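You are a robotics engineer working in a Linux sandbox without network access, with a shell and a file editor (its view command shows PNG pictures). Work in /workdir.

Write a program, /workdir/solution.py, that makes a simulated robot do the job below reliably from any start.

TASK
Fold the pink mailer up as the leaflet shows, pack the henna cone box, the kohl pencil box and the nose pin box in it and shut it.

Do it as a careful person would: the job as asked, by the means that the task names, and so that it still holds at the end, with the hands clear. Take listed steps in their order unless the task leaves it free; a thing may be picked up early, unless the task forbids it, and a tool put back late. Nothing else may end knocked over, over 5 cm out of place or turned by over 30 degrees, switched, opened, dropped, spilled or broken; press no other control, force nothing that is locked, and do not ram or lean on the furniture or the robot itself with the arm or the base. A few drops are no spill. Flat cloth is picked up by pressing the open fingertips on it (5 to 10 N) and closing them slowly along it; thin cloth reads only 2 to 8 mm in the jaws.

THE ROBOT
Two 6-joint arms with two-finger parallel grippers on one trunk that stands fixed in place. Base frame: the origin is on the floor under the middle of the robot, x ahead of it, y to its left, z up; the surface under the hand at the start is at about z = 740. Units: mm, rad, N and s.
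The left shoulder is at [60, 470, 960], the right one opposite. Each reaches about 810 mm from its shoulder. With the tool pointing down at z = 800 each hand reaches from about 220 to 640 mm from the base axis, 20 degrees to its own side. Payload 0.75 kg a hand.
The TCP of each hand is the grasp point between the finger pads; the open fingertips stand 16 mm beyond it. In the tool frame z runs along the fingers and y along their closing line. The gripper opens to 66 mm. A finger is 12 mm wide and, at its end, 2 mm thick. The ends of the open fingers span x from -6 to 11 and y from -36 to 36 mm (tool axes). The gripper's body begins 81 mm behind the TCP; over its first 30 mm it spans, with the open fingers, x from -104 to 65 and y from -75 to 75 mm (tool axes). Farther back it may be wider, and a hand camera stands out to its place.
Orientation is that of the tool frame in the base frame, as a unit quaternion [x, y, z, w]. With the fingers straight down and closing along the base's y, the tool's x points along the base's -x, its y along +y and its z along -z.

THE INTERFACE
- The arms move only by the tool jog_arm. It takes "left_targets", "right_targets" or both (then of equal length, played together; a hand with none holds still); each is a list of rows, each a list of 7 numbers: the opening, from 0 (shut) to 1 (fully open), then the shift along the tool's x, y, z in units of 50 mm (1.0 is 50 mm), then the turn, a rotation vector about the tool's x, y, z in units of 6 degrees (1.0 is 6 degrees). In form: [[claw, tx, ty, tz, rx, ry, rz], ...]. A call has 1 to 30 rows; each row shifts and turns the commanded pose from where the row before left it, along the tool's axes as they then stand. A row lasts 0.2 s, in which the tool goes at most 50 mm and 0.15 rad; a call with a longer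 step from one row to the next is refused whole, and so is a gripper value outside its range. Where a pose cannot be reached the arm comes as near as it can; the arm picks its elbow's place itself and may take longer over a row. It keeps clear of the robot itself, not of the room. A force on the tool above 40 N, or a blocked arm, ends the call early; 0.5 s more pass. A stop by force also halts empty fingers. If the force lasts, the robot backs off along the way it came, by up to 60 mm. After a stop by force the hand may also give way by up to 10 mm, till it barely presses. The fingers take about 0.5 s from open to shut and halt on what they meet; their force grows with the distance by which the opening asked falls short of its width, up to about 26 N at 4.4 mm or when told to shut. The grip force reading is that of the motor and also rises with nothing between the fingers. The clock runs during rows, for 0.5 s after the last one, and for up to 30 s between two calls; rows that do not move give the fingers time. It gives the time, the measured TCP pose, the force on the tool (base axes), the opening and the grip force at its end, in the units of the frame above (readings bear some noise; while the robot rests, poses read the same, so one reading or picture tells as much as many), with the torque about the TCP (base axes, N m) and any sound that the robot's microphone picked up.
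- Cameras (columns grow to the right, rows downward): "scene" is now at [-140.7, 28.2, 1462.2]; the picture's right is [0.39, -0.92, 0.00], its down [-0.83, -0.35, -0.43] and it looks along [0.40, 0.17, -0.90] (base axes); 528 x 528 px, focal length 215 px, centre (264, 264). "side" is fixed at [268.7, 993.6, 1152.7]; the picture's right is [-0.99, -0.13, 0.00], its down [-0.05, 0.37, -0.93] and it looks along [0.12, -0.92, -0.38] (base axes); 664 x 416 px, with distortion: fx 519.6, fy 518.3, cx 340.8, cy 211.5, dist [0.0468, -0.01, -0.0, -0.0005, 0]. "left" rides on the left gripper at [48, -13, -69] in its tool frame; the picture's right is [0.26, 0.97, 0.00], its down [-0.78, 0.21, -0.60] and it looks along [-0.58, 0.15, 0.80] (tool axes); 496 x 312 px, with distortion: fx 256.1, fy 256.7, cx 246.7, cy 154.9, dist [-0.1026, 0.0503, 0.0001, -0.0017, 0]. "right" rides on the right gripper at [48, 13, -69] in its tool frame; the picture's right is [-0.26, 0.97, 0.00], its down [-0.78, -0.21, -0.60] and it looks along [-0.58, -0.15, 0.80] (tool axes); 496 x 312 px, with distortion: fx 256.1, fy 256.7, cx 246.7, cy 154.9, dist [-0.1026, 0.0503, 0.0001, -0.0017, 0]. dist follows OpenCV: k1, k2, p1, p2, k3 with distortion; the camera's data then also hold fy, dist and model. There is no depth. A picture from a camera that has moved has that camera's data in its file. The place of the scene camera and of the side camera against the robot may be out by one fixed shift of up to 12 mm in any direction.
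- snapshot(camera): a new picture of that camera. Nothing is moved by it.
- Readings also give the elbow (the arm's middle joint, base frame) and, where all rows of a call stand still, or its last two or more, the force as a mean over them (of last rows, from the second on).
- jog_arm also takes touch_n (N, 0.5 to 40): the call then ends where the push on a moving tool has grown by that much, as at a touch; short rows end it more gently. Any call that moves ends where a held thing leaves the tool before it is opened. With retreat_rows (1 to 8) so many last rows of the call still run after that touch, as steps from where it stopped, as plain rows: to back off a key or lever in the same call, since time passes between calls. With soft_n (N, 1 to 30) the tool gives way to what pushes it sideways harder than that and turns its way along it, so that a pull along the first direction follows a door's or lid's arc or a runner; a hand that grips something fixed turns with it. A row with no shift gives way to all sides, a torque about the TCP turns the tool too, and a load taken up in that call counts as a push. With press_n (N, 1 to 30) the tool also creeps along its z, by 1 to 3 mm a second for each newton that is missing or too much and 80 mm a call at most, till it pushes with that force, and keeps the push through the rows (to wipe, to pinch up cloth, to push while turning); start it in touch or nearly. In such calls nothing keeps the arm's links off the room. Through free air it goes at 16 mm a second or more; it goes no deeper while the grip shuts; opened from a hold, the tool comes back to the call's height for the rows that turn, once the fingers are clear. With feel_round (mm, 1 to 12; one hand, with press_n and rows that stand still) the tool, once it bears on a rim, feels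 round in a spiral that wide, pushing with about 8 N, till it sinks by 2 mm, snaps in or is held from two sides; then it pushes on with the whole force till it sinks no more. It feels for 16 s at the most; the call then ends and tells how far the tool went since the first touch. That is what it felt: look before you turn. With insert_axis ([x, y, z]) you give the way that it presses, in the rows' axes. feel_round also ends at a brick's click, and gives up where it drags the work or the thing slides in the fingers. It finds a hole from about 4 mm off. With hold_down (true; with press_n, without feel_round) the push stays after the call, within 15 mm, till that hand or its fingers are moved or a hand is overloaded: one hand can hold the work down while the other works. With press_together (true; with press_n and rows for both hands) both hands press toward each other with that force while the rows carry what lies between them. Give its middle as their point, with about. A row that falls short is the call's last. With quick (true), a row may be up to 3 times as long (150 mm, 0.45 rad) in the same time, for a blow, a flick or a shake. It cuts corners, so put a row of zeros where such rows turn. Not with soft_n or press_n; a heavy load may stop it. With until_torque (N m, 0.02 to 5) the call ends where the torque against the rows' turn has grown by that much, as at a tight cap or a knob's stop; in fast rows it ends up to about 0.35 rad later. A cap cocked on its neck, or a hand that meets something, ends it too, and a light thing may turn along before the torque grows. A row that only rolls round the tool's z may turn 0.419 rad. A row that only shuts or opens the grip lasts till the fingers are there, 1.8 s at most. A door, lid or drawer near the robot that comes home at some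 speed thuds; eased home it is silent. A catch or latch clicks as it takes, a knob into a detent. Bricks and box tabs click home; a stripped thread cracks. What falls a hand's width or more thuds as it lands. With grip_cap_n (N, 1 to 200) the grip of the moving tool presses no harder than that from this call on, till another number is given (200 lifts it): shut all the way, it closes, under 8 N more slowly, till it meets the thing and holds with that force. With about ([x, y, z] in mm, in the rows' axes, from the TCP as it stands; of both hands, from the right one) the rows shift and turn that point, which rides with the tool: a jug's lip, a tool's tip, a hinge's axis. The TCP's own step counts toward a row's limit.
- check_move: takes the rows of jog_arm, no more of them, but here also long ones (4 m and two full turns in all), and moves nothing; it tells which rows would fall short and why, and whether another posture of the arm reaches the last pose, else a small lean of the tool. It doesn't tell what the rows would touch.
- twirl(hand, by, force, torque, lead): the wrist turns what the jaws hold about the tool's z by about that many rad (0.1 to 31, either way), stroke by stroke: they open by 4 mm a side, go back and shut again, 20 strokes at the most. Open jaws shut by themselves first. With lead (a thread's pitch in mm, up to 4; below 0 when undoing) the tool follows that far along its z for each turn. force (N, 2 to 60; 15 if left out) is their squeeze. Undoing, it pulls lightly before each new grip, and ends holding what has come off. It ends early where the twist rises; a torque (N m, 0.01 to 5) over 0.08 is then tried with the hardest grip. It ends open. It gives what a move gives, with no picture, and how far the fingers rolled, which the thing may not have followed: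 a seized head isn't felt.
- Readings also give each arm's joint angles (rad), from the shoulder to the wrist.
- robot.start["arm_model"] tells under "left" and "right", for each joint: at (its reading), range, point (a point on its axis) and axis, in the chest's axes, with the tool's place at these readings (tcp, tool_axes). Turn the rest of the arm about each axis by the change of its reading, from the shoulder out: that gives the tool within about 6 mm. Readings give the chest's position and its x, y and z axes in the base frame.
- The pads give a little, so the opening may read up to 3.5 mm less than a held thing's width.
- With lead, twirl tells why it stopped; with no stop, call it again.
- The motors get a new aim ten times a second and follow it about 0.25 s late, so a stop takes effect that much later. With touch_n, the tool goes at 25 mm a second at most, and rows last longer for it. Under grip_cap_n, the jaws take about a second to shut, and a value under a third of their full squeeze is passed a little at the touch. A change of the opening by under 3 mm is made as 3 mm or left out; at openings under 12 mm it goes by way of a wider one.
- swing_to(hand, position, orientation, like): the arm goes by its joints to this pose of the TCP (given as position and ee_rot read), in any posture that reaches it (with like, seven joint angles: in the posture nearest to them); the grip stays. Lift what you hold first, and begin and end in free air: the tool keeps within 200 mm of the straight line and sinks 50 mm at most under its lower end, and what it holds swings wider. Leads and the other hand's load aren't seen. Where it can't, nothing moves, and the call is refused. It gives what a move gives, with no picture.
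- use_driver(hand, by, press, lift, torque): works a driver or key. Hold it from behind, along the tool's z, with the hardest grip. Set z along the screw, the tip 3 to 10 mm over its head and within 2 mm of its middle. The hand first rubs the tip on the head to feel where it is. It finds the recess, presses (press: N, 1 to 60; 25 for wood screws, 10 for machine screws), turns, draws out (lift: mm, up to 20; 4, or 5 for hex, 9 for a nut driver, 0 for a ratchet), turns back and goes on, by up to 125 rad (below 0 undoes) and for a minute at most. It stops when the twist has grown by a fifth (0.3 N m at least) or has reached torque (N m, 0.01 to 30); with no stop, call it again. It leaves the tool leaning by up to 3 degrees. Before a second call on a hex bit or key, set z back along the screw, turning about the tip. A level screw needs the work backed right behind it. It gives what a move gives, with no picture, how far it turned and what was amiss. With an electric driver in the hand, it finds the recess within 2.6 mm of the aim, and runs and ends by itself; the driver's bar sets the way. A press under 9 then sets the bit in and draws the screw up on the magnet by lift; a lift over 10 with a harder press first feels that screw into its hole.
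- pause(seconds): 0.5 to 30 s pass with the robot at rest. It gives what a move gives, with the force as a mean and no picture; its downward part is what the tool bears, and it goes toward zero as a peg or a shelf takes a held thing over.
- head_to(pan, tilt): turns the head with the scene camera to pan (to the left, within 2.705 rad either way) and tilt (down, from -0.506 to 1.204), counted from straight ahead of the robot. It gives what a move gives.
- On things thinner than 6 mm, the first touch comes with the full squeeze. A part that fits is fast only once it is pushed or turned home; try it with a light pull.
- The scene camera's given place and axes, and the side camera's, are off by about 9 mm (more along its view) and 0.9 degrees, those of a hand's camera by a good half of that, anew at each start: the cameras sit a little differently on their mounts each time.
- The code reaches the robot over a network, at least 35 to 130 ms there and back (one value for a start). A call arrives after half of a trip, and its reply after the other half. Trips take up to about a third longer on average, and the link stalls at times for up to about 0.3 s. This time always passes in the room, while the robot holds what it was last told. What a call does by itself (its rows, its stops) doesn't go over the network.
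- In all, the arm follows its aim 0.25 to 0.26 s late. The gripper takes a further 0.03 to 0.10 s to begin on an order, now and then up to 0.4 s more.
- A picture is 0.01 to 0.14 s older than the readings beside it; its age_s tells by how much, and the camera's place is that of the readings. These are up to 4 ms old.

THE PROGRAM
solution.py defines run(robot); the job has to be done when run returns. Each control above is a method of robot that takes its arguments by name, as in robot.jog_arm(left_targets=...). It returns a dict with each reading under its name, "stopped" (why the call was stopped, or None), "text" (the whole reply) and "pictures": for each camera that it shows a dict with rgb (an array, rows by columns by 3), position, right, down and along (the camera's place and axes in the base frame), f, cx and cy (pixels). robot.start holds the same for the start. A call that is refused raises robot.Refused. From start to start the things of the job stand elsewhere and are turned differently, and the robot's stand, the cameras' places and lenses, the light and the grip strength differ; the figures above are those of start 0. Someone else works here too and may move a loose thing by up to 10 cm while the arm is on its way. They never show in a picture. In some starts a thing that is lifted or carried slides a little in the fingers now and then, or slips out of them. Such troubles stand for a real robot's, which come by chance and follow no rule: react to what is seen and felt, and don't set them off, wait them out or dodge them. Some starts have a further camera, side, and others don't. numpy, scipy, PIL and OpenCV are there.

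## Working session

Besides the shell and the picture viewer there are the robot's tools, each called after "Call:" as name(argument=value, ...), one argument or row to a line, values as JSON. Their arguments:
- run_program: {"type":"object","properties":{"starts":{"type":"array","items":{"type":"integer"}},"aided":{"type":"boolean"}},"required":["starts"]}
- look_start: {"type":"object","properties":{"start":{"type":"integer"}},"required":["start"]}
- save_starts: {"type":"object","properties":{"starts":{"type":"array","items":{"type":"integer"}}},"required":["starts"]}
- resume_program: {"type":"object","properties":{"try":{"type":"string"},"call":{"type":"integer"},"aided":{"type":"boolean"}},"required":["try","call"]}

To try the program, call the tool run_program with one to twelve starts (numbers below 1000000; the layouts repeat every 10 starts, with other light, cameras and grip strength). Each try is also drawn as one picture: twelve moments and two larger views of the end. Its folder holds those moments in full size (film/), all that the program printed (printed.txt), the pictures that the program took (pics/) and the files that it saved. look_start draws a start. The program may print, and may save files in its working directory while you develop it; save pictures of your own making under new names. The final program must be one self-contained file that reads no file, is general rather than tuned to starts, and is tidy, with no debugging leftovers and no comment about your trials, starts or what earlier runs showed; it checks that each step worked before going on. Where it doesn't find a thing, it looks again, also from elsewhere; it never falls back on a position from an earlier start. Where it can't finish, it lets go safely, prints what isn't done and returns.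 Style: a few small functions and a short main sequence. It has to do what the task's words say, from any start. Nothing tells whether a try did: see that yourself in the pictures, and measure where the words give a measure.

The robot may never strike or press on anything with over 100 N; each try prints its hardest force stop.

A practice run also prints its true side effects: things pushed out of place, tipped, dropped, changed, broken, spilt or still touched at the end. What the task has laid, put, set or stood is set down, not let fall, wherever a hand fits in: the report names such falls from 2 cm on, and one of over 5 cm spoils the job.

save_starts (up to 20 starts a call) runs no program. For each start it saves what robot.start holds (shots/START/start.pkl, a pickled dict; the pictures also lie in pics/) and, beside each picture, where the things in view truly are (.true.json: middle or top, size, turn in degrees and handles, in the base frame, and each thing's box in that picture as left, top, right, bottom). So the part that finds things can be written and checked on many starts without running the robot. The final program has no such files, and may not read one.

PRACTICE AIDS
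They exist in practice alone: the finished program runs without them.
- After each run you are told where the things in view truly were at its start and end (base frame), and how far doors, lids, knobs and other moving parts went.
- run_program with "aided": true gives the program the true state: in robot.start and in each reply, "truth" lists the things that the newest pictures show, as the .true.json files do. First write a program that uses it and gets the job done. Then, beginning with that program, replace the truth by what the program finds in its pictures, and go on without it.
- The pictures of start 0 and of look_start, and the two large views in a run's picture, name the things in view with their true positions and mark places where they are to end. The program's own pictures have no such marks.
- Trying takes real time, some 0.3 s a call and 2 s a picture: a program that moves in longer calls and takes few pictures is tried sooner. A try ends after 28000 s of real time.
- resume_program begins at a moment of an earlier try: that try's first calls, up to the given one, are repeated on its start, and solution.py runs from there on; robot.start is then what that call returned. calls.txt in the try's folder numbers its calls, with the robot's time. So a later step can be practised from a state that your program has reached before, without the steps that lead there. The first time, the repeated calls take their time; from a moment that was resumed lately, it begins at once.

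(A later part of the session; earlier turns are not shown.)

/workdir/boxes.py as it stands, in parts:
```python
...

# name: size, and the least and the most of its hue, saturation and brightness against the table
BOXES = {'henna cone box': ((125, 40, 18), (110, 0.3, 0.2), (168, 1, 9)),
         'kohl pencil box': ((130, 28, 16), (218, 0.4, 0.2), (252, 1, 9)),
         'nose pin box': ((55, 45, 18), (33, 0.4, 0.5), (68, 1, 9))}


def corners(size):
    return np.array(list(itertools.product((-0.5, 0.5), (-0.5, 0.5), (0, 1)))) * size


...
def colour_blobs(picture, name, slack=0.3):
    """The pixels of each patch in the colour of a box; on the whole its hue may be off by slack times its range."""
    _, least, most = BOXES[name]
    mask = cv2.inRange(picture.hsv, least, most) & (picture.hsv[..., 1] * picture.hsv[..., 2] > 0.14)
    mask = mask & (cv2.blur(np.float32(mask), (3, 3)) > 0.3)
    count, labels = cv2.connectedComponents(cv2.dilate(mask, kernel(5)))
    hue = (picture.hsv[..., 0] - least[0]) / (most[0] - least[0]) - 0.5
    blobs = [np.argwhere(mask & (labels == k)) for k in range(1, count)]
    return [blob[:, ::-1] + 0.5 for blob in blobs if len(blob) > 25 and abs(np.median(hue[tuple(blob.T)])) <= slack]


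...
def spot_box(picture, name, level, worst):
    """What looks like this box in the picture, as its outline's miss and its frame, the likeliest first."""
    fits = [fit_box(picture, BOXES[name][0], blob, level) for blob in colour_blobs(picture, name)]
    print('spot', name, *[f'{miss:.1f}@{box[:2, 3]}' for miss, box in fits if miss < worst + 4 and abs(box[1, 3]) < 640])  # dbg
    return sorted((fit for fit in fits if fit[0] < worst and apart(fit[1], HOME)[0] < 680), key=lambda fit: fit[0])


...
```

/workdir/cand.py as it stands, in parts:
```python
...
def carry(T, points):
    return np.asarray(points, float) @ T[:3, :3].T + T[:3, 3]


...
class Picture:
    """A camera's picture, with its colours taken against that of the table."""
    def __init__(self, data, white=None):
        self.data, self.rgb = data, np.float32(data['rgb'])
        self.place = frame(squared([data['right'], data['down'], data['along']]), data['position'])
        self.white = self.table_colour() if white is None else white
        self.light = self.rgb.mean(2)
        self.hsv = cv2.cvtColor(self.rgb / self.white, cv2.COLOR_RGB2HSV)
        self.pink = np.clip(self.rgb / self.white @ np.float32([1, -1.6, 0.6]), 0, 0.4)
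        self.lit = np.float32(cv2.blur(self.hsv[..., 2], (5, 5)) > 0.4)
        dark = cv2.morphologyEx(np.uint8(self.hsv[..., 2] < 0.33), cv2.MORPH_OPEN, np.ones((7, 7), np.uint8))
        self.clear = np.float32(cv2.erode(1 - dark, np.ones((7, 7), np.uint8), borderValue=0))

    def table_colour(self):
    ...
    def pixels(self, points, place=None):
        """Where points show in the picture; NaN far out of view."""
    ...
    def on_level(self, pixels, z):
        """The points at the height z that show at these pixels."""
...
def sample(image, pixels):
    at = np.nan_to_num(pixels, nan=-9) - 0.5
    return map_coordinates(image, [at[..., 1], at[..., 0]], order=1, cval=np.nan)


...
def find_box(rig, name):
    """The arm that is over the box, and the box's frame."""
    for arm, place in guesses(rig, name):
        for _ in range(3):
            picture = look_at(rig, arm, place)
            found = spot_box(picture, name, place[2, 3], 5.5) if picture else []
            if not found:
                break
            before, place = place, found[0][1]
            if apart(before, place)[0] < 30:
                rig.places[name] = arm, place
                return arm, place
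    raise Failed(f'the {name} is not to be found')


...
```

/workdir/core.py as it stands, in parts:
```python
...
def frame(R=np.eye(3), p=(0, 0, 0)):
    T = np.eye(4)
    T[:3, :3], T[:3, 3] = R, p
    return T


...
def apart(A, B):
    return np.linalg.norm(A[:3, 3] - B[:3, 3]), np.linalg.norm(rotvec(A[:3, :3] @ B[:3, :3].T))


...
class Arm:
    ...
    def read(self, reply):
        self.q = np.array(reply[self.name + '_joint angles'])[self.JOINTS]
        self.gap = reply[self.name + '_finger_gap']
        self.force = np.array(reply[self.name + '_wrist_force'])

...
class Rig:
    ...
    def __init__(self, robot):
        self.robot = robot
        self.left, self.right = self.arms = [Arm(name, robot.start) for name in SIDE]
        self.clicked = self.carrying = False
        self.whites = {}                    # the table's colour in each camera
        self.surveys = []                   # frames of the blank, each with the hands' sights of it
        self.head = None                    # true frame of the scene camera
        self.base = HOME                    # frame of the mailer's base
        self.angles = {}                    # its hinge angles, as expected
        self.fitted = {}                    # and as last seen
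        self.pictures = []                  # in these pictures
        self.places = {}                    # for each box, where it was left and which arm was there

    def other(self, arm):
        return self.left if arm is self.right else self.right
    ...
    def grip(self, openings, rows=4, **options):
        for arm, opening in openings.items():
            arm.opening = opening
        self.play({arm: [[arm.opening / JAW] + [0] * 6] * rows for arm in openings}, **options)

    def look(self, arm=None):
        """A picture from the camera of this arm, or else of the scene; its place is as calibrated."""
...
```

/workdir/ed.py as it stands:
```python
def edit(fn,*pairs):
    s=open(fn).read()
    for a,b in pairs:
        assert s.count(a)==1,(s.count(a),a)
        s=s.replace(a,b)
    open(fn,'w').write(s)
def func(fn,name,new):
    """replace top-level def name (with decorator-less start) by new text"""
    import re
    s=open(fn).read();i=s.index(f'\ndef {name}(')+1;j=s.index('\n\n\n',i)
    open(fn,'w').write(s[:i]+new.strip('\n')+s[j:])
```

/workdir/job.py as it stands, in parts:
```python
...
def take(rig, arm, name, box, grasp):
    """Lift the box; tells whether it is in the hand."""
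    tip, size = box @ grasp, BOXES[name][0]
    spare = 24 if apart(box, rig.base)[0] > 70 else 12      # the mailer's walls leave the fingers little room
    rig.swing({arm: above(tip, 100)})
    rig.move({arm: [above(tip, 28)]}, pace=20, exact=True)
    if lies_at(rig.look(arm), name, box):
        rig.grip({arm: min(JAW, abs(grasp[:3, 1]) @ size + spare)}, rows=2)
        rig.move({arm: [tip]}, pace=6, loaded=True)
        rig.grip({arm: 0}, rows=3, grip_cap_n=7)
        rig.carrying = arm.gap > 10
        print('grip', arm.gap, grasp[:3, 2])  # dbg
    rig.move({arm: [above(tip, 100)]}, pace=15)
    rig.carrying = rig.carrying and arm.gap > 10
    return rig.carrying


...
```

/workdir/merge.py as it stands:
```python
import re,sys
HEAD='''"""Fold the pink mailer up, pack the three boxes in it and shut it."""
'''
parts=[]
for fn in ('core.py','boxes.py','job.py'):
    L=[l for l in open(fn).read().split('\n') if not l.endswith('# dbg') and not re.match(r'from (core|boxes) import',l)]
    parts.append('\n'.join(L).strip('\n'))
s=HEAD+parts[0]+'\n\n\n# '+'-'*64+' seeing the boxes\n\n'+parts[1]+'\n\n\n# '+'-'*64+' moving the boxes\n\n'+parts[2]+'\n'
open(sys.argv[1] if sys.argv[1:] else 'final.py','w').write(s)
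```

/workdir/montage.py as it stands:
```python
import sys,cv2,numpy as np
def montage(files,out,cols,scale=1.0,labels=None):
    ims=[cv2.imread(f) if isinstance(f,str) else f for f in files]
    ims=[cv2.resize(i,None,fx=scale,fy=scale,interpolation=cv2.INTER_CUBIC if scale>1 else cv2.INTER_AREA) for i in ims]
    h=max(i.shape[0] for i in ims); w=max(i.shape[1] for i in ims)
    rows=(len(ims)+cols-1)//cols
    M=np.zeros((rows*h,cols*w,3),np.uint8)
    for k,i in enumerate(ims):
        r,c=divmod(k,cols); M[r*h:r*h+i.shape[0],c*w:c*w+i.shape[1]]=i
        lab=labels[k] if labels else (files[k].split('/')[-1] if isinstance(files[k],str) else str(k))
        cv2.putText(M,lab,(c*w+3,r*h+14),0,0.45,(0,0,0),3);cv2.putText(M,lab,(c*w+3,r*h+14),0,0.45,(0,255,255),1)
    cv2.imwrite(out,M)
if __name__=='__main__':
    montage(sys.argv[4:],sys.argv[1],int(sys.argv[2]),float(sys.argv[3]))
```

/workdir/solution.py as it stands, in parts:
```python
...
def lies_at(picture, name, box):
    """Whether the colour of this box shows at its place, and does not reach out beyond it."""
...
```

```bash
cd /workdir && python - <<'E'
from ed import edit
edit('core.py',
("""        self.places = {}                    # for each box, where it was left and which arm was there
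""","""        self.places = {}                    # for each box, where it was left and which arm was there
        self.missed = frame()               # where a box last failed to show under the hand
"""))
edit('job.py',
("""    if lies_at(rig.look(arm), name, box):
        rig.grip(""","""    there = lies_at(rig.look(arm), name, box) or apart(box, rig.missed)[0] < 4      # found there anew: it has not moved
    rig.missed = frame() if there else box
    if there:
        rig.grip("""))
E
python merge.py solution.py && cp solution.py sol_102.py && awk 'length>120' solution.py; grep -n -i "dbg\|truth\|peek\|traceback" solution.py; python -c "import solution; print(solution.frame())"; diff sol_101.py solution.py
```

```text
[[1. 0. 0. 0.]
 [0. 1. 0. 0.]
 [0. 0. 1. 0.]
 [0. 0. 0. 1.]]
263a264
>         self.missed = frame()               # where a box last failed to show under the hand
824,825c825,826
< def colour_blobs(picture, name):
<     """The pixels of each patch in the colour of a box."""
---
> def colour_blobs(picture, name, slack=0.3):
>     """The pixels of each patch in the colour of a box; on the whole its hue may be off by slack times its range."""
830c831
<     hue = (picture.hsv[..., 0] - least[0]) / (most[0] - least[0])
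---
>     hue = (picture.hsv[..., 0] - least[0]) / (most[0] - least[0]) - 0.5
832c833
<     return [blob[:, ::-1] + 0.5 for blob in blobs if len(blob) > 25 and 0.2 < np.median(hue[tuple(blob.T)]) < 0.8]
---
>     return [blob[:, ::-1] + 0.5 for blob in blobs if len(blob) > 25 and abs(np.median(hue[tuple(blob.T)])) <= slack]
862c863
<     for blob in colour_blobs(picture, name):
---
>     for blob in colour_blobs(picture, name, 0.5):       # the hand's shadow shifts the hue
960c961,963
<     if lies_at(rig.look(arm), name, box):
---
>     there = lies_at(rig.look(arm), name, box) or apart(box, rig.missed)[0] < 4      # found there anew: it has not moved
>     rig.missed = frame() if there else box
>     if there:
```

```bash
cd /workdir && nproc && cat > t32.py <<'E'
import json,glob,sys,cv2,numpy as np,sol_102 as S
from multiprocessing import Pool
def load(f,white=None):
    d=json.load(open(f[:-4]+'.json')); d['rgb']=cv2.imread(f)[...,::-1].copy()
    return S.Picture(d,white)
num=lambda p:int(p.split('/')[-1].split('_')[0])
def one(run):
    out={n:[] for n in S.BOXES}
    allp={num(f) for f in glob.glob(run+'/pics/*.png')}
    for cam in ('left','right'):
        fs=sorted([f for f in glob.glob(f'{run}/pics/*_{cam}.png') if num(f)>0],key=num)
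        w=load(fs[0]).white
        for f in fs:
            if num(f)-1 in allp or num(f)+1 in allp or num(f)<40: continue
            p=load(f,w)
            for n,(size,lo,hi) in S.BOXES.items():
                for b in S.colour_blobs(p,n,0.5):
                    c=b.mean(0)
                    if len(b)>1200 and abs(c[0]-247)<70 and 50<c[1]<130 and p.place[2,3]>900:
                        i=b.astype(int); out[n].append((round(float(np.median(p.hsv[i[:,1],i[:,0],0]))),num(f)))
    return run,out
if __name__=='__main__':
    runs=sorted(glob.glob('runs/101_*')+glob.glob('runs/094_*')+glob.glob('runs/090_*')+glob.glob('runs/088_*'))
    for run,out in Pool(4).map(one,runs):
        print(run[-7:],*[f"{n[:4]} {min(v)[0]}-{max(v)[0]} (last {max(v,key=lambda t:t[1])[0]})" if v else '-' for n,v in out.items()])
E
time python t32.py
```

```text
2
start60 henn 131-144 (last 131) kohl 230-234 (last 234) nose 49-52 (last 49)
start61 henn 130-146 (last 130) kohl 230-235 (last 235) nose 49-51 (last 49)
start62 henn 146-146 (last 146) kohl 230-230 (last 230) nose 50-51 (last 51)
start63 henn 133-146 (last 133) kohl 229-232 (last 232) nose 48-52 (last 48)
start64 henn 131-146 (last 131) kohl 229-233 (last 233) nose 48-51 (last 48)
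start65 henn 135-141 (last 135) kohl 232-234 (last 234) nose 49-51 (last 49)
start66 henn 132-145 (last 132) kohl 229-235 (last 235) nose 48-51 (last 49)
start67 henn 131-145 (last 131) kohl 230-232 (last 232) nose 50-52 (last 50)
start68 henn 133-148 (last 133) kohl 228-232 (last 232) nose 50-52 (last 50)
start69 henn 131-145 (last 131) kohl 227-233 (last 233) nose 50-51 (last 50)
start70 henn 134-145 (last 134) kohl 230-235 (last 235) nose 50-52 (last 50)
start71 henn 134-146 (last 134) kohl 231-234 (last 234) nose 49-51 (last 49)
start72 henn 130-143 (last 130) kohl 232-233 (last 233) nose 49-51 (last 49)
start73 henn 134-147 (last 134) kohl 229-231 (last 231) nose 49-52 (last 49)
start74 henn 132-146 (last 132) kohl 229-233 (last 233) nose 49-51 (last 49)
start75 henn 132-139 (last 132) kohl 232-233 (last 233) nose 49-51 (last 49)
start76 henn 134-146 (last 134) kohl 228-232 (last 232) nose 48-51 (last 49)
start77 henn 130-141 (last 130) kohl 232-234 (last 234) nose 49-51 (last 49)
start78 henn 129-146 (last 129) kohl 228-233 (last 233) nose 49-52 (last 49)
start79 henn 123-141 (last 123) kohl 229-234 (last 234) nose 51-52 (last 51)
start80 henn 134-144 (last 136) kohl 231-232 (last 232) nose 49-52 (last 49)
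start81 henn 129-147 (last 129) kohl 230-233 (last 233) nose 49-51 (last 49)
start82 henn 131-145 (last 131) kohl 232-233 (last 233) nose 49-51 (last 49)
start83 henn 132-146 (last 132) kohl 229-232 (last 232) nose 49-53 (last 49)
start84 henn 125-144 (last 127) kohl 230-234 (last 234) nose 49-51 (last 49)
start85 henn 131-141 (last 131) kohl 231-234 (last 234) nose 49-52 (last 49)
start86 henn 134-145 (last 134) kohl 228-235 (last 235) nose 49-51 (last 49)
start87 henn 142-142 (last 142) kohl 232-232 (last 232) nose 51-51 (last 51)
start88 henn 134-147 (last 134) kohl 229-234 (last 234) nose 48-51 (last 48)
start89 henn 130-143 (last 130) kohl 229-234 (last 234) nose 49-52 (last 49)
start90 henn 122-141 (last 122) kohl 230-234 (last 234) nose 50-52 (last 50)
start91 henn 126-143 (last 126) kohl 231-233 (last 233) nose 49-51 (last 49)
start92 henn 132-145 (last 132) kohl 231-233 (last 233) nose 50-52 (last 50)
start93 henn 133-147 (last 133) kohl 228-233 (last 233) nose 50-53 (last 50)
start94 henn 135-148 (last 135) kohl 229-234 (last 234) nose 47-51 (last 47)
start95 henn 123-138 (last 123) kohl 231-233 (last 233) nose 51-52 (last 51)
start96 henn 145-145 (last 145) kohl 230-232 (last 232) nose 48-48 (last 48)
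start97 henn 132-144 (last 132) kohl 232-233 (last 233) nose 48-51 (last 48)
start98 henn 129-144 (last 129) kohl 230-236 (last 236) nose 49-52 (last 49)
start99 henn 135-144 (last 135) kohl 229-234 (last 234) nose 49-51 (last 49)
real	0m11.906s
user	0m20.991s
sys	0m1.329s
```

```bash
cd /workdir && cat > t33.py <<'E'
from t32 import *
OLD=dict(S.BOXES); NEW=dict(S.BOXES); n0='henna cone box'
NEW[n0]=((125,40,18),(96,0.3,0.2),(170,1,9))
def one(run):
    out=[]
    allp={num(f) for f in glob.glob(run+'/pics/*.png')}
    for cam in ('left','right'):
        fs=sorted([f for f in glob.glob(f'{run}/pics/*_{cam}.png') if num(f)>0],key=num)
        w=load(fs[0]).white
        for f in fs:
            if num(f)-1 in allp or num(f)+1 in allp or num(f)<40: continue
            p=load(f,w)
            for n in OLD:
                S.BOXES.update(OLD)
                bs=[b for b in S.colour_blobs(p,n,0.5) if len(b)>900 and abs(b.mean(0)[0]-247)<70 and 50<b.mean(0)[1]<130 and p.place[2,3]>900]
                if bs:
                    b=bs[0]; i=b.astype(int); hsv=p.hsv[i[:,1],i[:,0]]
                    xy=p.on_level([b.mean(0)],760)[0]; inside=abs(xy[1]-15)<60 and num(f)>700
                    lev=740+inside*{'henn':3,'kohl':21,'nose':37}[n[:4]]
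                    r=[]
                    for B in (OLD,NEW):
                        S.BOXES.update(B); s=S.spot_box(p,n,lev,30); r.append(s)
                    d=S.apart(r[0][0][1],r[1][0][1])[0] if r[0] and r[1] else -1
                    out.append((run[-2:],num(f),n[:4],int(inside),[round(float(s[0][0]),1) if s else 99 for s in r],round(float(d),1),[round(float(s[1][0]),1) if len(s)>1 else 99 for s in r],np.median(hsv,0).round(2).tolist()))
    return out
if __name__=='__main__':
    runs=sorted(glob.glob('runs/101_*')+glob.glob('runs/094_*')+glob.glob('runs/090_*')+glob.glob('runs/088_*'))
    R=sum(Pool(2).map(one,runs),[])
    for n in ('henn','kohl','nose'):
        for ins in (0,1):
            r=[x for x in R if x[2]==n and x[3]==ins]
            m=np.array([x[4] for x in r]); h=np.array([x[7] for x in r])
            print(n,ins,len(r),'miss old/new median',np.median(m,0),'max',m.max(0),'shift max',max(x[5] for x in r),'second best',np.min([x[6] for x in r],0),'hsv min',h.min(0).round(2),'max',h.max(0).round(2))
            for x in sorted(r,key=lambda x:-max(x[4]))[:4]: print('   ',x[:6])
E
time python t33.py
```

```text
henn 0 82 miss old/new median [3.7 3.5] max [6.2 6.1] shift max 2.8 second best [99 99] hsv min [136.54   0.67   0.48] max [147.94   0.96   0.7 ]
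    ('97', 891, 'henn', 0, [6.2, 6.1], 0.4)
    ('97', 52, 'henn', 0, [6.1, 5.9], 0.4)
    ('60', 52, 'henn', 0, [5.5, 5.4], 0.0)
    ('60', 1139, 'henn', 0, [5.4, 5.4], 0.0)
henn 1 45 miss old/new median [3.3 2.9] max [99. 99.] shift max 8.6 second best [99 99] hsv min [122.2    0.53   0.29] max [141.11   0.77   0.53]
    ('84', 842, 'henn', 1, [99, 99], -1.0)
    ('84', 850, 'henn', 1, [99, 99], -1.0)
    ('79', 945, 'henn', 1, [11.8, 11.8], 0.1)
    ('70', 922, 'henn', 1, [7.1, 7.2], 0.3)
kohl 0 109 miss old/new median [2. 2.] max [4.1 4.1] shift max 0.0 second best [99 99] hsv min [227.47   0.6    0.54] max [233.97   0.83   0.96]
    ('92', 99, 'kohl', 0, [4.1, 4.1], 0.0)
    ('92', 972, 'kohl', 0, [3.8, 3.8], 0.0)
    ('66', 92, 'kohl', 0, [3.7, 3.7], 0.0)
    ('97', 94, 'kohl', 0, [3.7, 3.7], 0.0)
kohl 1 37 miss old/new median [1.3 1.3] max [2.9 2.9] shift max 0.0 second best [99 99] hsv min [230.78   0.61   0.42] max [235.78   0.78   0.72]
    ('61', 967, 'kohl', 1, [2.9, 2.9], 0.0)
    ('71', 1033, 'kohl', 1, [2.9, 2.9], 0.0)
    ('92', 1003, 'kohl', 1, [2.9, 2.9], 0.0)
    ('67', 1041, 'kohl', 1, [2.3, 2.3], 0.0)
nose 0 127 miss old/new median [1.8 1.8] max [4.6 4.6] shift max 0.0 second best [99 99] hsv min [47.97  0.48  0.84] max [52.65  0.78  1.21]
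    ('69', 1032, 'nose', 0, [4.6, 4.6], 0.0)
    ('69', 144, 'nose', 0, [4.5, 4.5], 0.0)
    ('79', 953, 'nose', 0, [4.5, 4.5], 0.0)
    ('79', 148, 'nose', 0, [4.2, 4.2], 0.0)
nose 1 37 miss old/new median [2. 2.] max [3.9 3.9] shift max 0.0 second best [99 99] hsv min [46.98  0.68  0.8 ] max [50.78  0.81  1.1 ]
    ('65', 987, 'nose', 1, [3.9, 3.9], 0.0)
    ('93', 957, 'nose', 1, [3.8, 3.8], 0.0)
    ('80', 1202, 'nose', 1, [3.4, 3.4], 0.0)
    ('97', 999, 'nose', 1, [3.1, 3.1], 0.0)
real	0m23.039s
user	0m42.637s
sys	0m0.492s
```

```bash
cd /workdir && cat > t34.py <<'E'
from t33 import *
from montage import montage
S.BOXES.update(NEW)
ims=[];labs=[]
for s,k,lev in (('97',891,740),('60',52,740),('84',842,743),('84',850,743),('79',945,743),('70',922,743)):
    run=[r for r in glob.glob(f'runs/*_start{s}') if r[5:8] in ('088','090','094','101')][0]
    f=glob.glob(f'{run}/pics/{k:03d}_*.png')[0]; cam=f.split('_')[-1]
    w=load(sorted([g for g in glob.glob(f'{run}/pics/*_{cam}') if num(g)>0],key=num)[0]).white
    p=load(f,w); im=cv2.imread(f)
    for b in S.colour_blobs(p,n0,0.5):
        cv2.polylines(im,[cv2.convexHull(b.astype(np.int32))],True,(255,0,0),1)
    sp=S.spot_box(p,n0,lev,30)
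    if sp: cv2.polylines(im,[cv2.convexHull(p.pixels(S.carry(sp[0][1],S.corners(S.BOXES[n0][0]))).astype(np.int32))],True,(0,0,255),1)
    ims.append(im);labs.append(f'{s} {k} {cam}')
montage(ims,'/tmp/m.png',3,0.9,labs)
E
python t34.py; grep -h "^spot henna" runs/09[2-9]_*/log.txt runs/08[5-9]_*/log.txt 2>/dev/null | awk '{print $5}' | cut -d@ -f1 | sort -n | tr '\n' ' '
```

```text
                                              1.1 1.3 1.7 1.7 1.8 1.9 1.9 1.9 1.9 1.9 1.9 2.0 2.2 2.2 2.2 2.2 2.3 2.3 2.3 2.3 2.3 2.4 2.5 2.5 2.6 2.7 2.7 2.7 2.7 2.9 2.9 3.0 3.0 3.0 3.0 3.0 3.0 3.0 3.0 3.1 3.1 3.1 3.1 3.1 3.1 3.2 3.2 3.2 3.2 3.2 3.2 3.2 3.2 3.2 3.2 3.2 3.3 3.3 3.3 3.3 3.3 3.3 3.3 3.3 3.3 3.3 3.3 3.3 3.4 3.4 3.4 3.4 3.5 3.5 3.5 3.5 3.5 3.5 3.5 3.5 3.5 3.5 3.6 3.6 3.6 3.6 3.6 3.6 3.6 3.6 3.6 3.6 3.6 3.6 3.7 3.7 3.7 3.7 3.7 3.8 3.8 3.8 3.8 3.8 3.8 3.8 3.8 3.8 3.9 3.9 3.9 3.9 3.9 4.0 4.0 4.0 4.0 4.0 4.0 4.1 4.1 4.1 4.1 4.1 4.1 4.1 4.2 4.2 4.2 4.2 4.3 4.3 4.5 4.5 4.5 4.6 4.7 5.0 5.1 5.3 5.3 5.3 5.4 5.4 5.5 5.6 5.7 5.7 5.7 5.7 5.8 5.8 5.9 5.9 6.0 6.0 6.0 6.1 6.1 6.2 6.2 6.3 6.3 6.5 6.5 6.6 6.6 6.7 6.9 7.0 7.0 7.0 7.0 7.1 7.2 7.3 7.3 7.4 7.5 7.6 7.6 7.7 7.7 7.8 7.9 8.1 8.3 9.8 10.2 10.2 10.9 11.8 12.7 12.7 13.2 14.3 15.3 16.5 16.6 20.8 26.1 
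```

View /tmp/m.png

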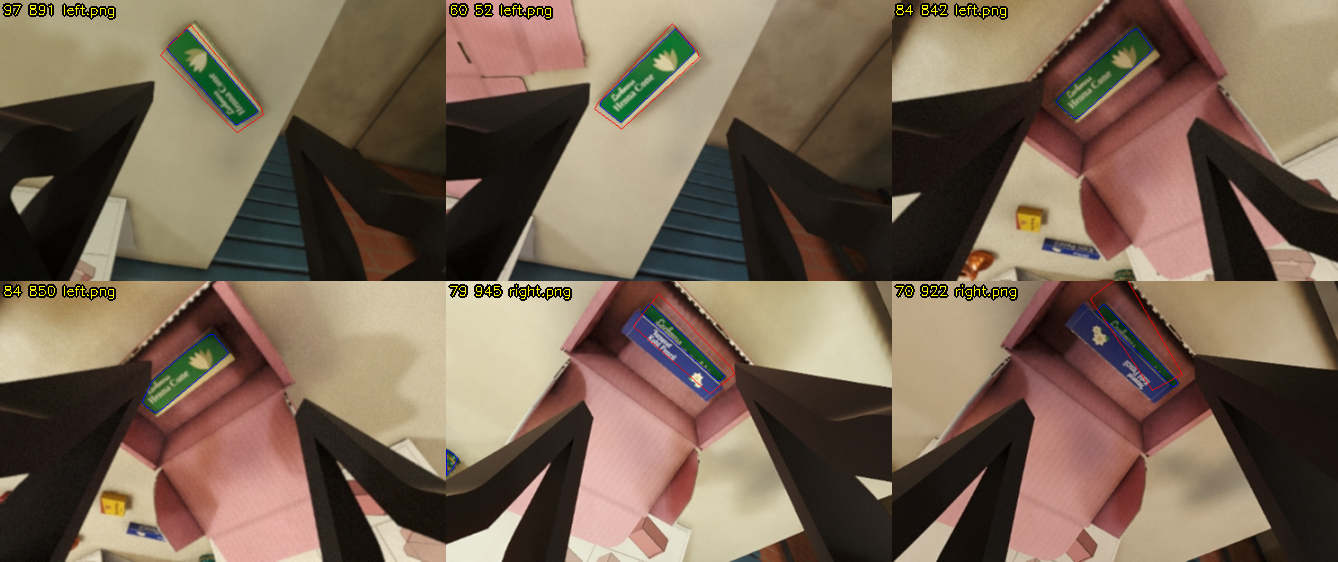

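```bash
cd /workdir && grep -n "\.clear\b" core.py boxes.py job.py; cat > t35.py <<'E'
from t33 import *
S.BOXES.update(NEW)
def one(run):
    out=[]
    for cam in ('left','right','scene'):
        fs=sorted([f for f in glob.glob(f'{run}/pics/*_{cam}.png') if num(f)>0],key=num)
        w=load(fs[0]).white
        p=load(fs[-1],w)
        for n in OLD:
            out+=[(n[:4],run[-2:],cam,round(float(m),1),b[:2,3].round().tolist()) for m,b in S.spot_box(p,n,740,30)]
    return out
if __name__=='__main__':
    run='runs/094_start84'; w=load(sorted([g for g in glob.glob(f'{run}/pics/*_left.png') if num(g)>0],key=num)[0]).white
    p=load(run+'/pics/842_left.png',w); b=max(S.colour_blobs(p,n0,.5),key=len); i=b.astype(int)
    print('84: share of the patch that counts as unhidden',p.clear[i[:,1],i[:,0]].mean().round(2))
    for x,y in ((60,150),(380,220),(150,105),(200,70),(290,60),(240,60)): h=p.hsv[y-2:y+3,x-2:x+3].reshape(-1,3).mean(0); print((x,y),h.round(2),(h[1]*h[2]).round(2))
    runs=[r for r in sorted(glob.glob('runs/101_*')+glob.glob('runs/094_*')+glob.glob('runs/090_*')+glob.glob('runs/088_*')) if 'and shut' in open(r+'/printed.txt').read()]
    R=sum(Pool(2).map(one,runs),[])
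    for n in ('henn','kohl','nose'):
        r=sorted([x for x in R if x[0]==n],key=lambda x:x[3]); print(n,len(r),r[:8])
E
python t35.py
```

```text
core.py:448:        self.clear = np.float32(cv2.erode(1 - dark, np.ones((7, 7), np.uint8), borderValue=0))
core.py:621:    good &= sample(picture.clear, found) > 0.5
boxes.py:32:    seen, extent = sample(picture.clear, rim) > 0.5, (rim * ways).sum(1) + 0.5
84: share of the patch that counts as unhidden 0.8
(60, 150) [83.13  0.28  0.13] 0.04
(380, 220) [35.11  0.35  0.09] 0.03
(150, 105) [1.7382e+02 2.8000e-01 1.7000e-01] 0.05
(200, 70) [354.5    0.36   0.59] 0.21
(290, 60) [42.02  0.33  0.68] 0.23
(240, 60) [138.1    0.75   0.28] 0.21
henn 1 [('henn', '95', 'left', 4.6, [866.0, -217.0])]
kohl 0 []
nose 0 []
```

```bash
cd /workdir && python - <<'E'
from ed import edit
edit('boxes.py',
("(110, 0.3, 0.2), (168, 1, 9)","(98, 0.3, 0.15), (168, 1, 9)"),
("sample(picture.clear, rim) > 0.5","sample(picture.clear_of(0.12), rim) > 0.5"))
edit('core.py',
("""        dark = cv2.morphologyEx(np.uint8(self.hsv[..., 2] < 0.33), cv2.MORPH_OPEN, np.ones((7, 7), np.uint8))
        self.clear = np.float32(cv2.erode(1 - dark, np.ones((7, 7), np.uint8), borderValue=0))
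""",'''        self.clear = self.clear_of(1)

    def clear_of(self, tint):
        """1 away from the picture's edge and from dark things, such as the fingers, with at most this tint."""
        (_, saturation, value), square = self.hsv.transpose(2, 0, 1), np.ones((7, 7), np.uint8)
        dark = cv2.morphologyEx(np.uint8((value < 0.33) & (saturation * value < tint)), cv2.MORPH_OPEN, square)
        return np.float32(cv2.erode(1 - dark, square, borderValue=0))
'''))
edit('job.py',
("spot_box(picture, name, place[2, 3], 5.5) if","spot_box(picture, name, place[2, 3], max(5.5, BOXES[name][0][0] / 17)) if"))
E
python merge.py cand.py; awk 'length>120' cand.py; cat > t36.py <<'E'
import json,glob,sys,cv2,numpy as np,sol_101 as A,cand as B
from multiprocessing import Pool
def load(S,f,white=None):
    d=json.load(open(f[:-4]+'.json')); d['rgb']=cv2.imread(f)[...,::-1].copy()
    return S.Picture(d,white)
num=lambda p:int(p.split('/')[-1].split('_')[0])
def one(run):
    out=[];fp=[]
    allp={num(f) for f in glob.glob(run+'/pics/*.png')}
    done='and shut' in open(run+'/printed.txt').read()
    for cam in ('left','right','scene'):
        fs=sorted([f for f in glob.glob(f'{run}/pics/*_{cam}.png') if num(f)>0],key=num)
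        w=load(A,fs[0]).white
        for n in A.BOXES if done else ():
            fp+=[(n[:4],run[-2:],cam,round(float(m),1),b[:2,3].round().tolist()) for m,b in B.spot_box(load(B,fs[-1],w),n,740,30)]
        for f in fs if cam!='scene' else ():
            if num(f)-1 in allp or num(f)+1 in allp or num(f)<40: continue
            ps=[load(S,f,w) for S in (A,B)];p=ps[1]
            for n in A.BOXES:
                bs=[b for b in B.colour_blobs(p,n,0.5) if len(b)>1200 and abs(b.mean(0)[0]-247)<70 and 50<b.mean(0)[1]<130 and p.place[2,3]>900]
                if bs and not (n[0]=='h' and cam=='right'):
                    b=bs[0]
                    xy=p.on_level([b.mean(0)],760)[0]; inside=abs(xy[1]-15)<60 and num(f)>700
                    lev=740+inside*{'henn':3,'kohl':21,'nose':37}[n[:4]]
                    r=[S.spot_box(q,n,lev,30) for S,q in zip((A,B),ps)]
                    d=A.apart(r[0][0][1],r[1][0][1])[0] if r[0] and r[1] else -1
                    out.append((run[-2:],num(f),n[:4],int(inside),[round(float(s[0][0]),1) if s else 99 for s in r],round(float(d),1)))
    return out,fp
if __name__=='__main__':
    runs=sorted(glob.glob('runs/101_*')+glob.glob('runs/094_*')+glob.glob('runs/090_*')+glob.glob('runs/088_*'))
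    Z=Pool(2).map(one,runs); R=sum([z[0] for z in Z],[]); print('false',sum([z[1] for z in Z],[]))
    for n in ('henn','kohl','nose'):
        for ins in (0,1):
            r=[x for x in R if x[2]==n and x[3]==ins]
            m=np.array([x[4] for x in r])
            print(n,ins,len(r),'miss old/new median',np.median(m,0),'max',m.max(0),'shifts',sorted(x[5] for x in r)[-4:], [x[:2]+(x[4],) for x in sorted(r,key=lambda x:-x[4][1])[:3]])
E
python t36.py
```

```text
false []
henn 0 82 miss old/new median [3.7  3.55] max [6.2 6.1] shifts [0.7, 1.0, 2.7, 2.8] [('97', 891, [6.2, 6.1]), ('97', 52, [6.1, 5.9]), ('60', 52, [5.5, 5.4])]
henn 1 43 miss old/new median [3.3 4.7] max [99. 99.] shifts [11.9, 13.3, 13.7, 14.0] [('84', 850, [99, 99]), ('66', 1013, [2.6, 7.6]), ('91', 902, [2.4, 7.2])]
kohl 0 109 miss old/new median [2. 2.] max [4.1 4.1] shifts [0.0, 0.0, 0.0, 0.4] [('92', 99, [4.1, 4.1]), ('92', 972, [3.8, 3.8]), ('66', 92, [3.7, 3.7])]
kohl 1 37 miss old/new median [1.3 1.4] max [2.9 3.1] shifts [4.8, 5.8, 6.3, 6.4] [('61', 967, [2.9, 3.1]), ('65', 948, [1.6, 2.9]), ('71', 1033, [2.9, 2.9])]
nose 0 127 miss old/new median [1.8 1.8] max [4.6 4.6] shifts [0.0, 0.0, 0.0, 0.0] [('69', 1032, [4.6, 4.6]), ('69', 144, [4.5, 4.5]), ('79', 953, [4.5, 4.5])]
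nose 1 37 miss old/new median [2. 2.] max [3.9 3.9] shifts [0.0, 0.0, 1.0, 2.2] [('65', 987, [3.9, 3.9]), ('93', 957, [3.8, 3.8]), ('80', 1202, [3.4, 3.4])]
```

```bash
cd /workdir && cat > t37.py <<'E'
from t36 import *
from montage import montage
n0='henna cone box'
ims=[];labs=[]
for s,k in (('84',842),('84',850),('66',1013),('91',902)):
    run=[r for r in glob.glob(f'runs/*_start{s}') if r[5:8] in ('088','090','094','101')][0]
    f=glob.glob(f'{run}/pics/{k:03d}_*.png')[0]; cam=f.split('_')[-1]
    w=load(A,sorted([g for g in glob.glob(f'{run}/pics/*_{cam}') if num(g)>0],key=num)[0]).white
    im=cv2.imread(f); p=load(B,f,w)
    im[p.clear_of(0.12)<.5]=im[p.clear_of(0.12)<.5]*0.5+(90,40,0)
    im=cv2.resize(im,None,fx=2,fy=2)
    for b in B.colour_blobs(p,n0,0.5):
        cv2.polylines(im,[cv2.convexHull((2*b).astype(np.int32))],True,(255,255,255),1); print(s,len(b))
    for S,c in ((A,(0,0,255)),(B,(0,255,255))):
        sp=S.spot_box(load(S,f,w),n0,743,30)
        if sp: cv2.polylines(im,[cv2.convexHull((2*p.pixels(S.carry(sp[0][1],S.corners(S.BOXES[n0][0])))).astype(np.int32))],True,c,1)
    ims.append(im[:360,200:800]);labs.append(f'{s} {k} {cam}')
montage(ims,'/tmp/m.png',2,1,labs)
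E
python t37.py
```

```text
84 2697
84 2296
66 2776
91 2680
```

View /tmp/m.png

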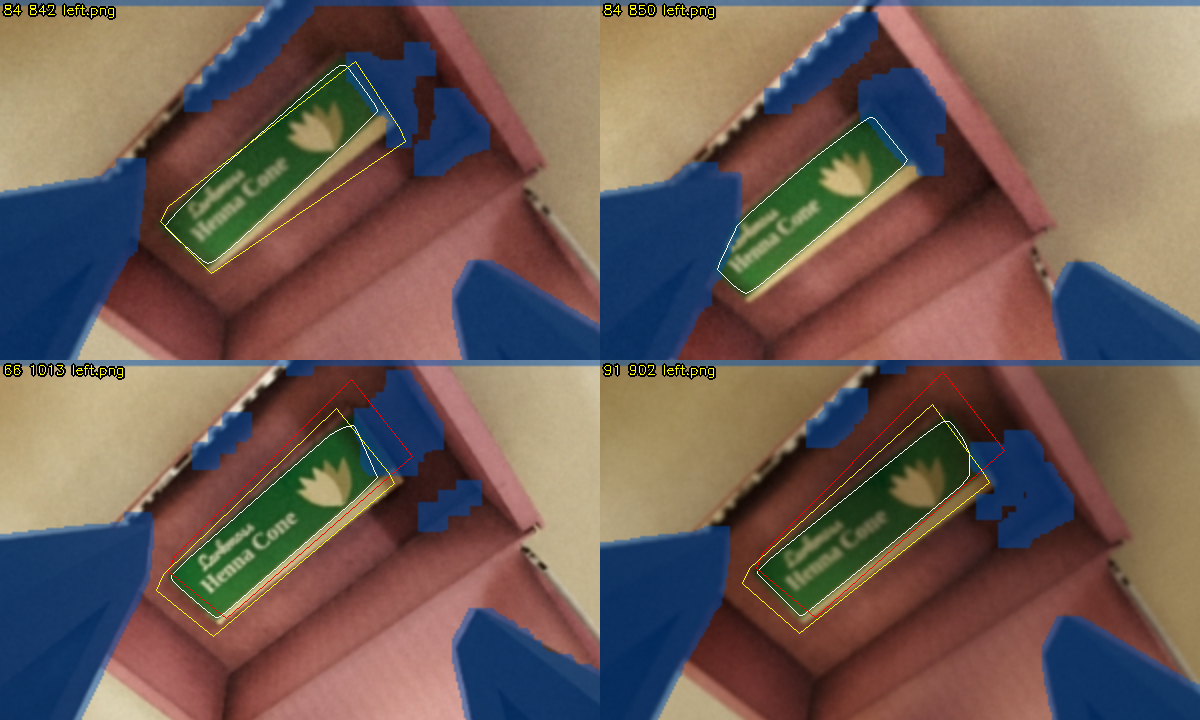

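```bash
cd /workdir && python - <<'E'
from ed import edit
edit('boxes.py',
("""# name: size, and the least and the most of its hue, saturation and brightness against the table
BOXES = {'henna cone box': ((125, 40, 18), (98, 0.3, 0.15), (168, 1, 9)),
         'kohl pencil box': ((130, 28, 16), (218, 0.4, 0.2), (252, 1, 9)),
         'nose pin box': ((55, 45, 18), (33, 0.4, 0.5), (68, 1, 9))}
""","""# name: size, the least and the most of its hue, saturation and brightness against the table,
# and by how much the patch of that colour may miss its outline
BOXES = {'henna cone box': ((125, 40, 18), (98, 0.3, 0.15), (168, 1, 9), 9.5),
         'kohl pencil box': ((130, 28, 16), (218, 0.4, 0.2), (252, 1, 9), 6.5),
         'nose pin box': ((55, 45, 18), (33, 0.4, 0.5), (68, 1, 9), 5.5)}
TINT = 0.11                             # saturation times brightness: more than the fingers have, less than a box
"""),
("_, least, most = BOXES[name]","_, least, most, _ = BOXES[name]"),
("picture.hsv[..., 2] > 0.14)","picture.hsv[..., 2] > TINT)"),
("clear_of(0.12)","clear_of(TINT)"))
edit('job.py',
("max(5.5, BOXES[name][0][0] / 17)","BOXES[name][3]"))
E
python merge.py cand.py; awk 'length>120' cand.py; python t36.py; sed -i "s/(('84',842),('84',850),('66',1013),('91',902))/eval(sys.argv[1])/" t37.py; python - <<'E'
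import glob
for s in (90,79,95):
    run=[r for r in glob.glob(f'/workdir/runs/*_start{s}') if r.split('/')[-1][:3] in ('088','090','094','101')][0]
    n={int(f.split('/')[-1].split('_')[0]):f for f in glob.glob(run+'/pics/*.png')}
    print(s,[k for k in sorted(n) if k>800 and 'left' in n[k] and k-1 not in n and k+1 not in n])
E
```

```text
false [('henn', '65', 'left', 4.7, [839.0, -201.0]), ('henn', '70', 'scene', 15.7, [846.0, -158.0]), ('henn', '75', 'left', 5.8, [856.0, -210.0]), ('henn', '77', 'left', 6.1, [845.0, -176.0]), ('henn', '85', 'left', 4.7, [876.0, -216.0]), ('henn', '95', 'left', 5.1, [862.0, -216.0])]
henn 0 82 miss old/new median [3.7  3.55] max [6.2 6.1] shifts [0.9, 1.0, 1.3, 2.7] [('97', 891, [6.2, 6.1]), ('97', 52, [6.1, 5.9]), ('60', 52, [5.5, 5.4])]
henn 1 43 miss old/new median [3.3 4.3] max [99. 99.] shifts [10.7, 10.8, 11.1, 12.5] [('84', 850, [99, 99]), ('91', 902, [2.4, 6.7]), ('66', 1013, [2.6, 6.6])]
kohl 0 109 miss old/new median [2. 2.] max [4.1 4.1] shifts [0.0, 0.0, 0.0, 0.4] [('92', 99, [4.1, 4.1]), ('92', 972, [3.8, 3.8]), ('66', 92, [3.7, 3.7])]
kohl 1 37 miss old/new median [1.3 1.9] max [2.9 3.6] shifts [6.0, 6.2, 6.4, 6.4] [('66', 1051, [1.2, 3.6]), ('69', 1024, [1.5, 3.4]), ('88', 916, [1.6, 3.2])]
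nose 0 127 miss old/new median [1.8 1.8] max [4.6 4.6] shifts [0.0, 0.0, 0.0, 0.0] [('69', 1032, [4.6, 4.6]), ('69', 144, [4.5, 4.5]), ('79', 953, [4.5, 4.5])]
nose 1 37 miss old/new median [2. 2.] max [3.9 3.9] shifts [0.0, 0.0, 1.0, 2.2] [('65', 987, [3.9, 3.9]), ('93', 957, [3.8, 3.8]), ('80', 1202, [3.4, 3.4])]
90 [983, 988, 1014]
79 [877, 882, 908]
95 [1027, 1032, 1058]
```

```bash
cd /workdir && sed -i 's/^TINT = 0.11 /TINT = 0.14 /' boxes.py && python merge.py cand.py; python t36.py; sed -i 's/clear_of(0.12)/clear_of(B.TINT)/g' t37.py; python t37.py "(('90',1014),('79',908),('95',1058),('84',842))"
```

```text
false []
henn 0 82 miss old/new median [3.7  3.55] max [6.2 6.1] shifts [0.7, 1.0, 2.7, 2.8] [('97', 891, [6.2, 6.1]), ('97', 52, [6.1, 5.9]), ('60', 52, [5.5, 5.4])]
henn 1 43 miss old/new median [3.3 3.6] max [99. 99.] shifts [10.3, 10.5, 11.3, 12.0] [('84', 850, [99, 99]), ('91', 902, [2.4, 7.2]), ('81', 913, [4.9, 6.8])]
kohl 0 109 miss old/new median [2. 2.] max [4.1 4.1] shifts [0.0, 0.0, 0.0, 0.0] [('92', 99, [4.1, 4.1]), ('92', 972, [3.8, 3.8]), ('66', 92, [3.7, 3.7])]
kohl 1 37 miss old/new median [1.3 1.3] max [2.9 2.9] shifts [3.5, 5.8, 6.0, 6.3] [('65', 948, [1.6, 2.9]), ('71', 1033, [2.9, 2.9]), ('92', 1003, [2.9, 2.9])]
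nose 0 127 miss old/new median [1.8 1.8] max [4.6 4.6] shifts [0.0, 0.0, 0.0, 0.0] [('69', 1032, [4.6, 4.6]), ('69', 144, [4.5, 4.5]), ('79', 953, [4.5, 4.5])]
nose 1 37 miss old/new median [2. 2.] max [3.9 3.9] shifts [0.0, 0.0, 0.0, 1.0] [('65', 987, [3.9, 3.9]), ('93', 957, [3.8, 3.8]), ('80', 1202, [3.4, 3.4])]
90 2873
79 3087
95 2896
84 2697
```

View /tmp/m.png

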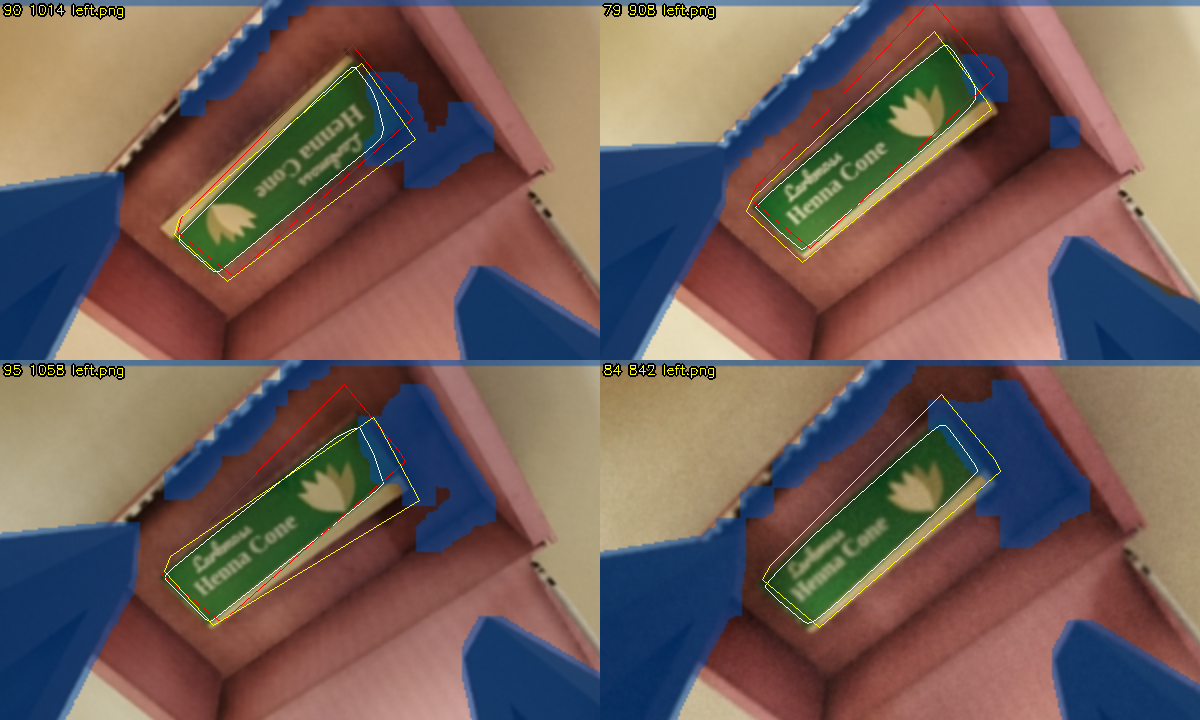

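```bash
cd /workdir && python - <<'E'
from ed import edit
edit('boxes.py',
("TINT = 0.14                             # saturation times brightness: more than the fingers have, less than a box\n",""),
("picture.hsv[..., 2] > TINT)","picture.hsv[..., 2] > 0.14)"),
("clear_of(TINT)","clear_of(0.12)"))
E
python merge.py cand.py; python t36.py; python merge.py solution.py && cp solution.py sol_102.py && awk 'length>120' solution.py; grep -n -i "dbg\|truth\|peek\|traceback" solution.py; grep -n "BOXES\[" solution.py | grep -v "\]\[0\]"; grep -n "BOXES\.\|in BOXES" solution.py
```

```text
false []
henn 0 82 miss old/new median [3.7  3.55] max [6.2 6.1] shifts [0.7, 1.0, 2.7, 2.8] [('97', 891, [6.2, 6.1]), ('97', 52, [6.1, 5.9]), ('60', 52, [5.5, 5.4])]
henn 1 43 miss old/new median [3.3 4.7] max [99. 99.] shifts [11.9, 13.3, 13.7, 14.0] [('84', 850, [99, 99]), ('66', 1013, [2.6, 7.6]), ('91', 902, [2.4, 7.2])]
kohl 0 109 miss old/new median [2. 2.] max [4.1 4.1] shifts [0.0, 0.0, 0.0, 0.4] [('92', 99, [4.1, 4.1]), ('92', 972, [3.8, 3.8]), ('66', 92, [3.7, 3.7])]
kohl 1 37 miss old/new median [1.3 1.4] max [2.9 3.1] shifts [4.8, 5.8, 6.3, 6.4] [('61', 967, [2.9, 3.1]), ('65', 948, [1.6, 2.9]), ('71', 1033, [2.9, 2.9])]
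nose 0 127 miss old/new median [1.8 1.8] max [4.6 4.6] shifts [0.0, 0.0, 0.0, 0.0] [('69', 1032, [4.6, 4.6]), ('69', 144, [4.5, 4.5]), ('79', 953, [4.5, 4.5])]
nose 1 37 miss old/new median [2. 2.] max [3.9 3.9] shifts [0.0, 0.0, 1.0, 2.2] [('65', 987, [3.9, 3.9]), ('93', 957, [3.8, 3.8]), ('80', 1202, [3.4, 3.4])]
833:    _, least, most, _ = BOXES[name]
934:            found = spot_box(picture, name, place[2, 3], BOXES[name][3]) if picture else []
1059:    for name in BOXES:
```

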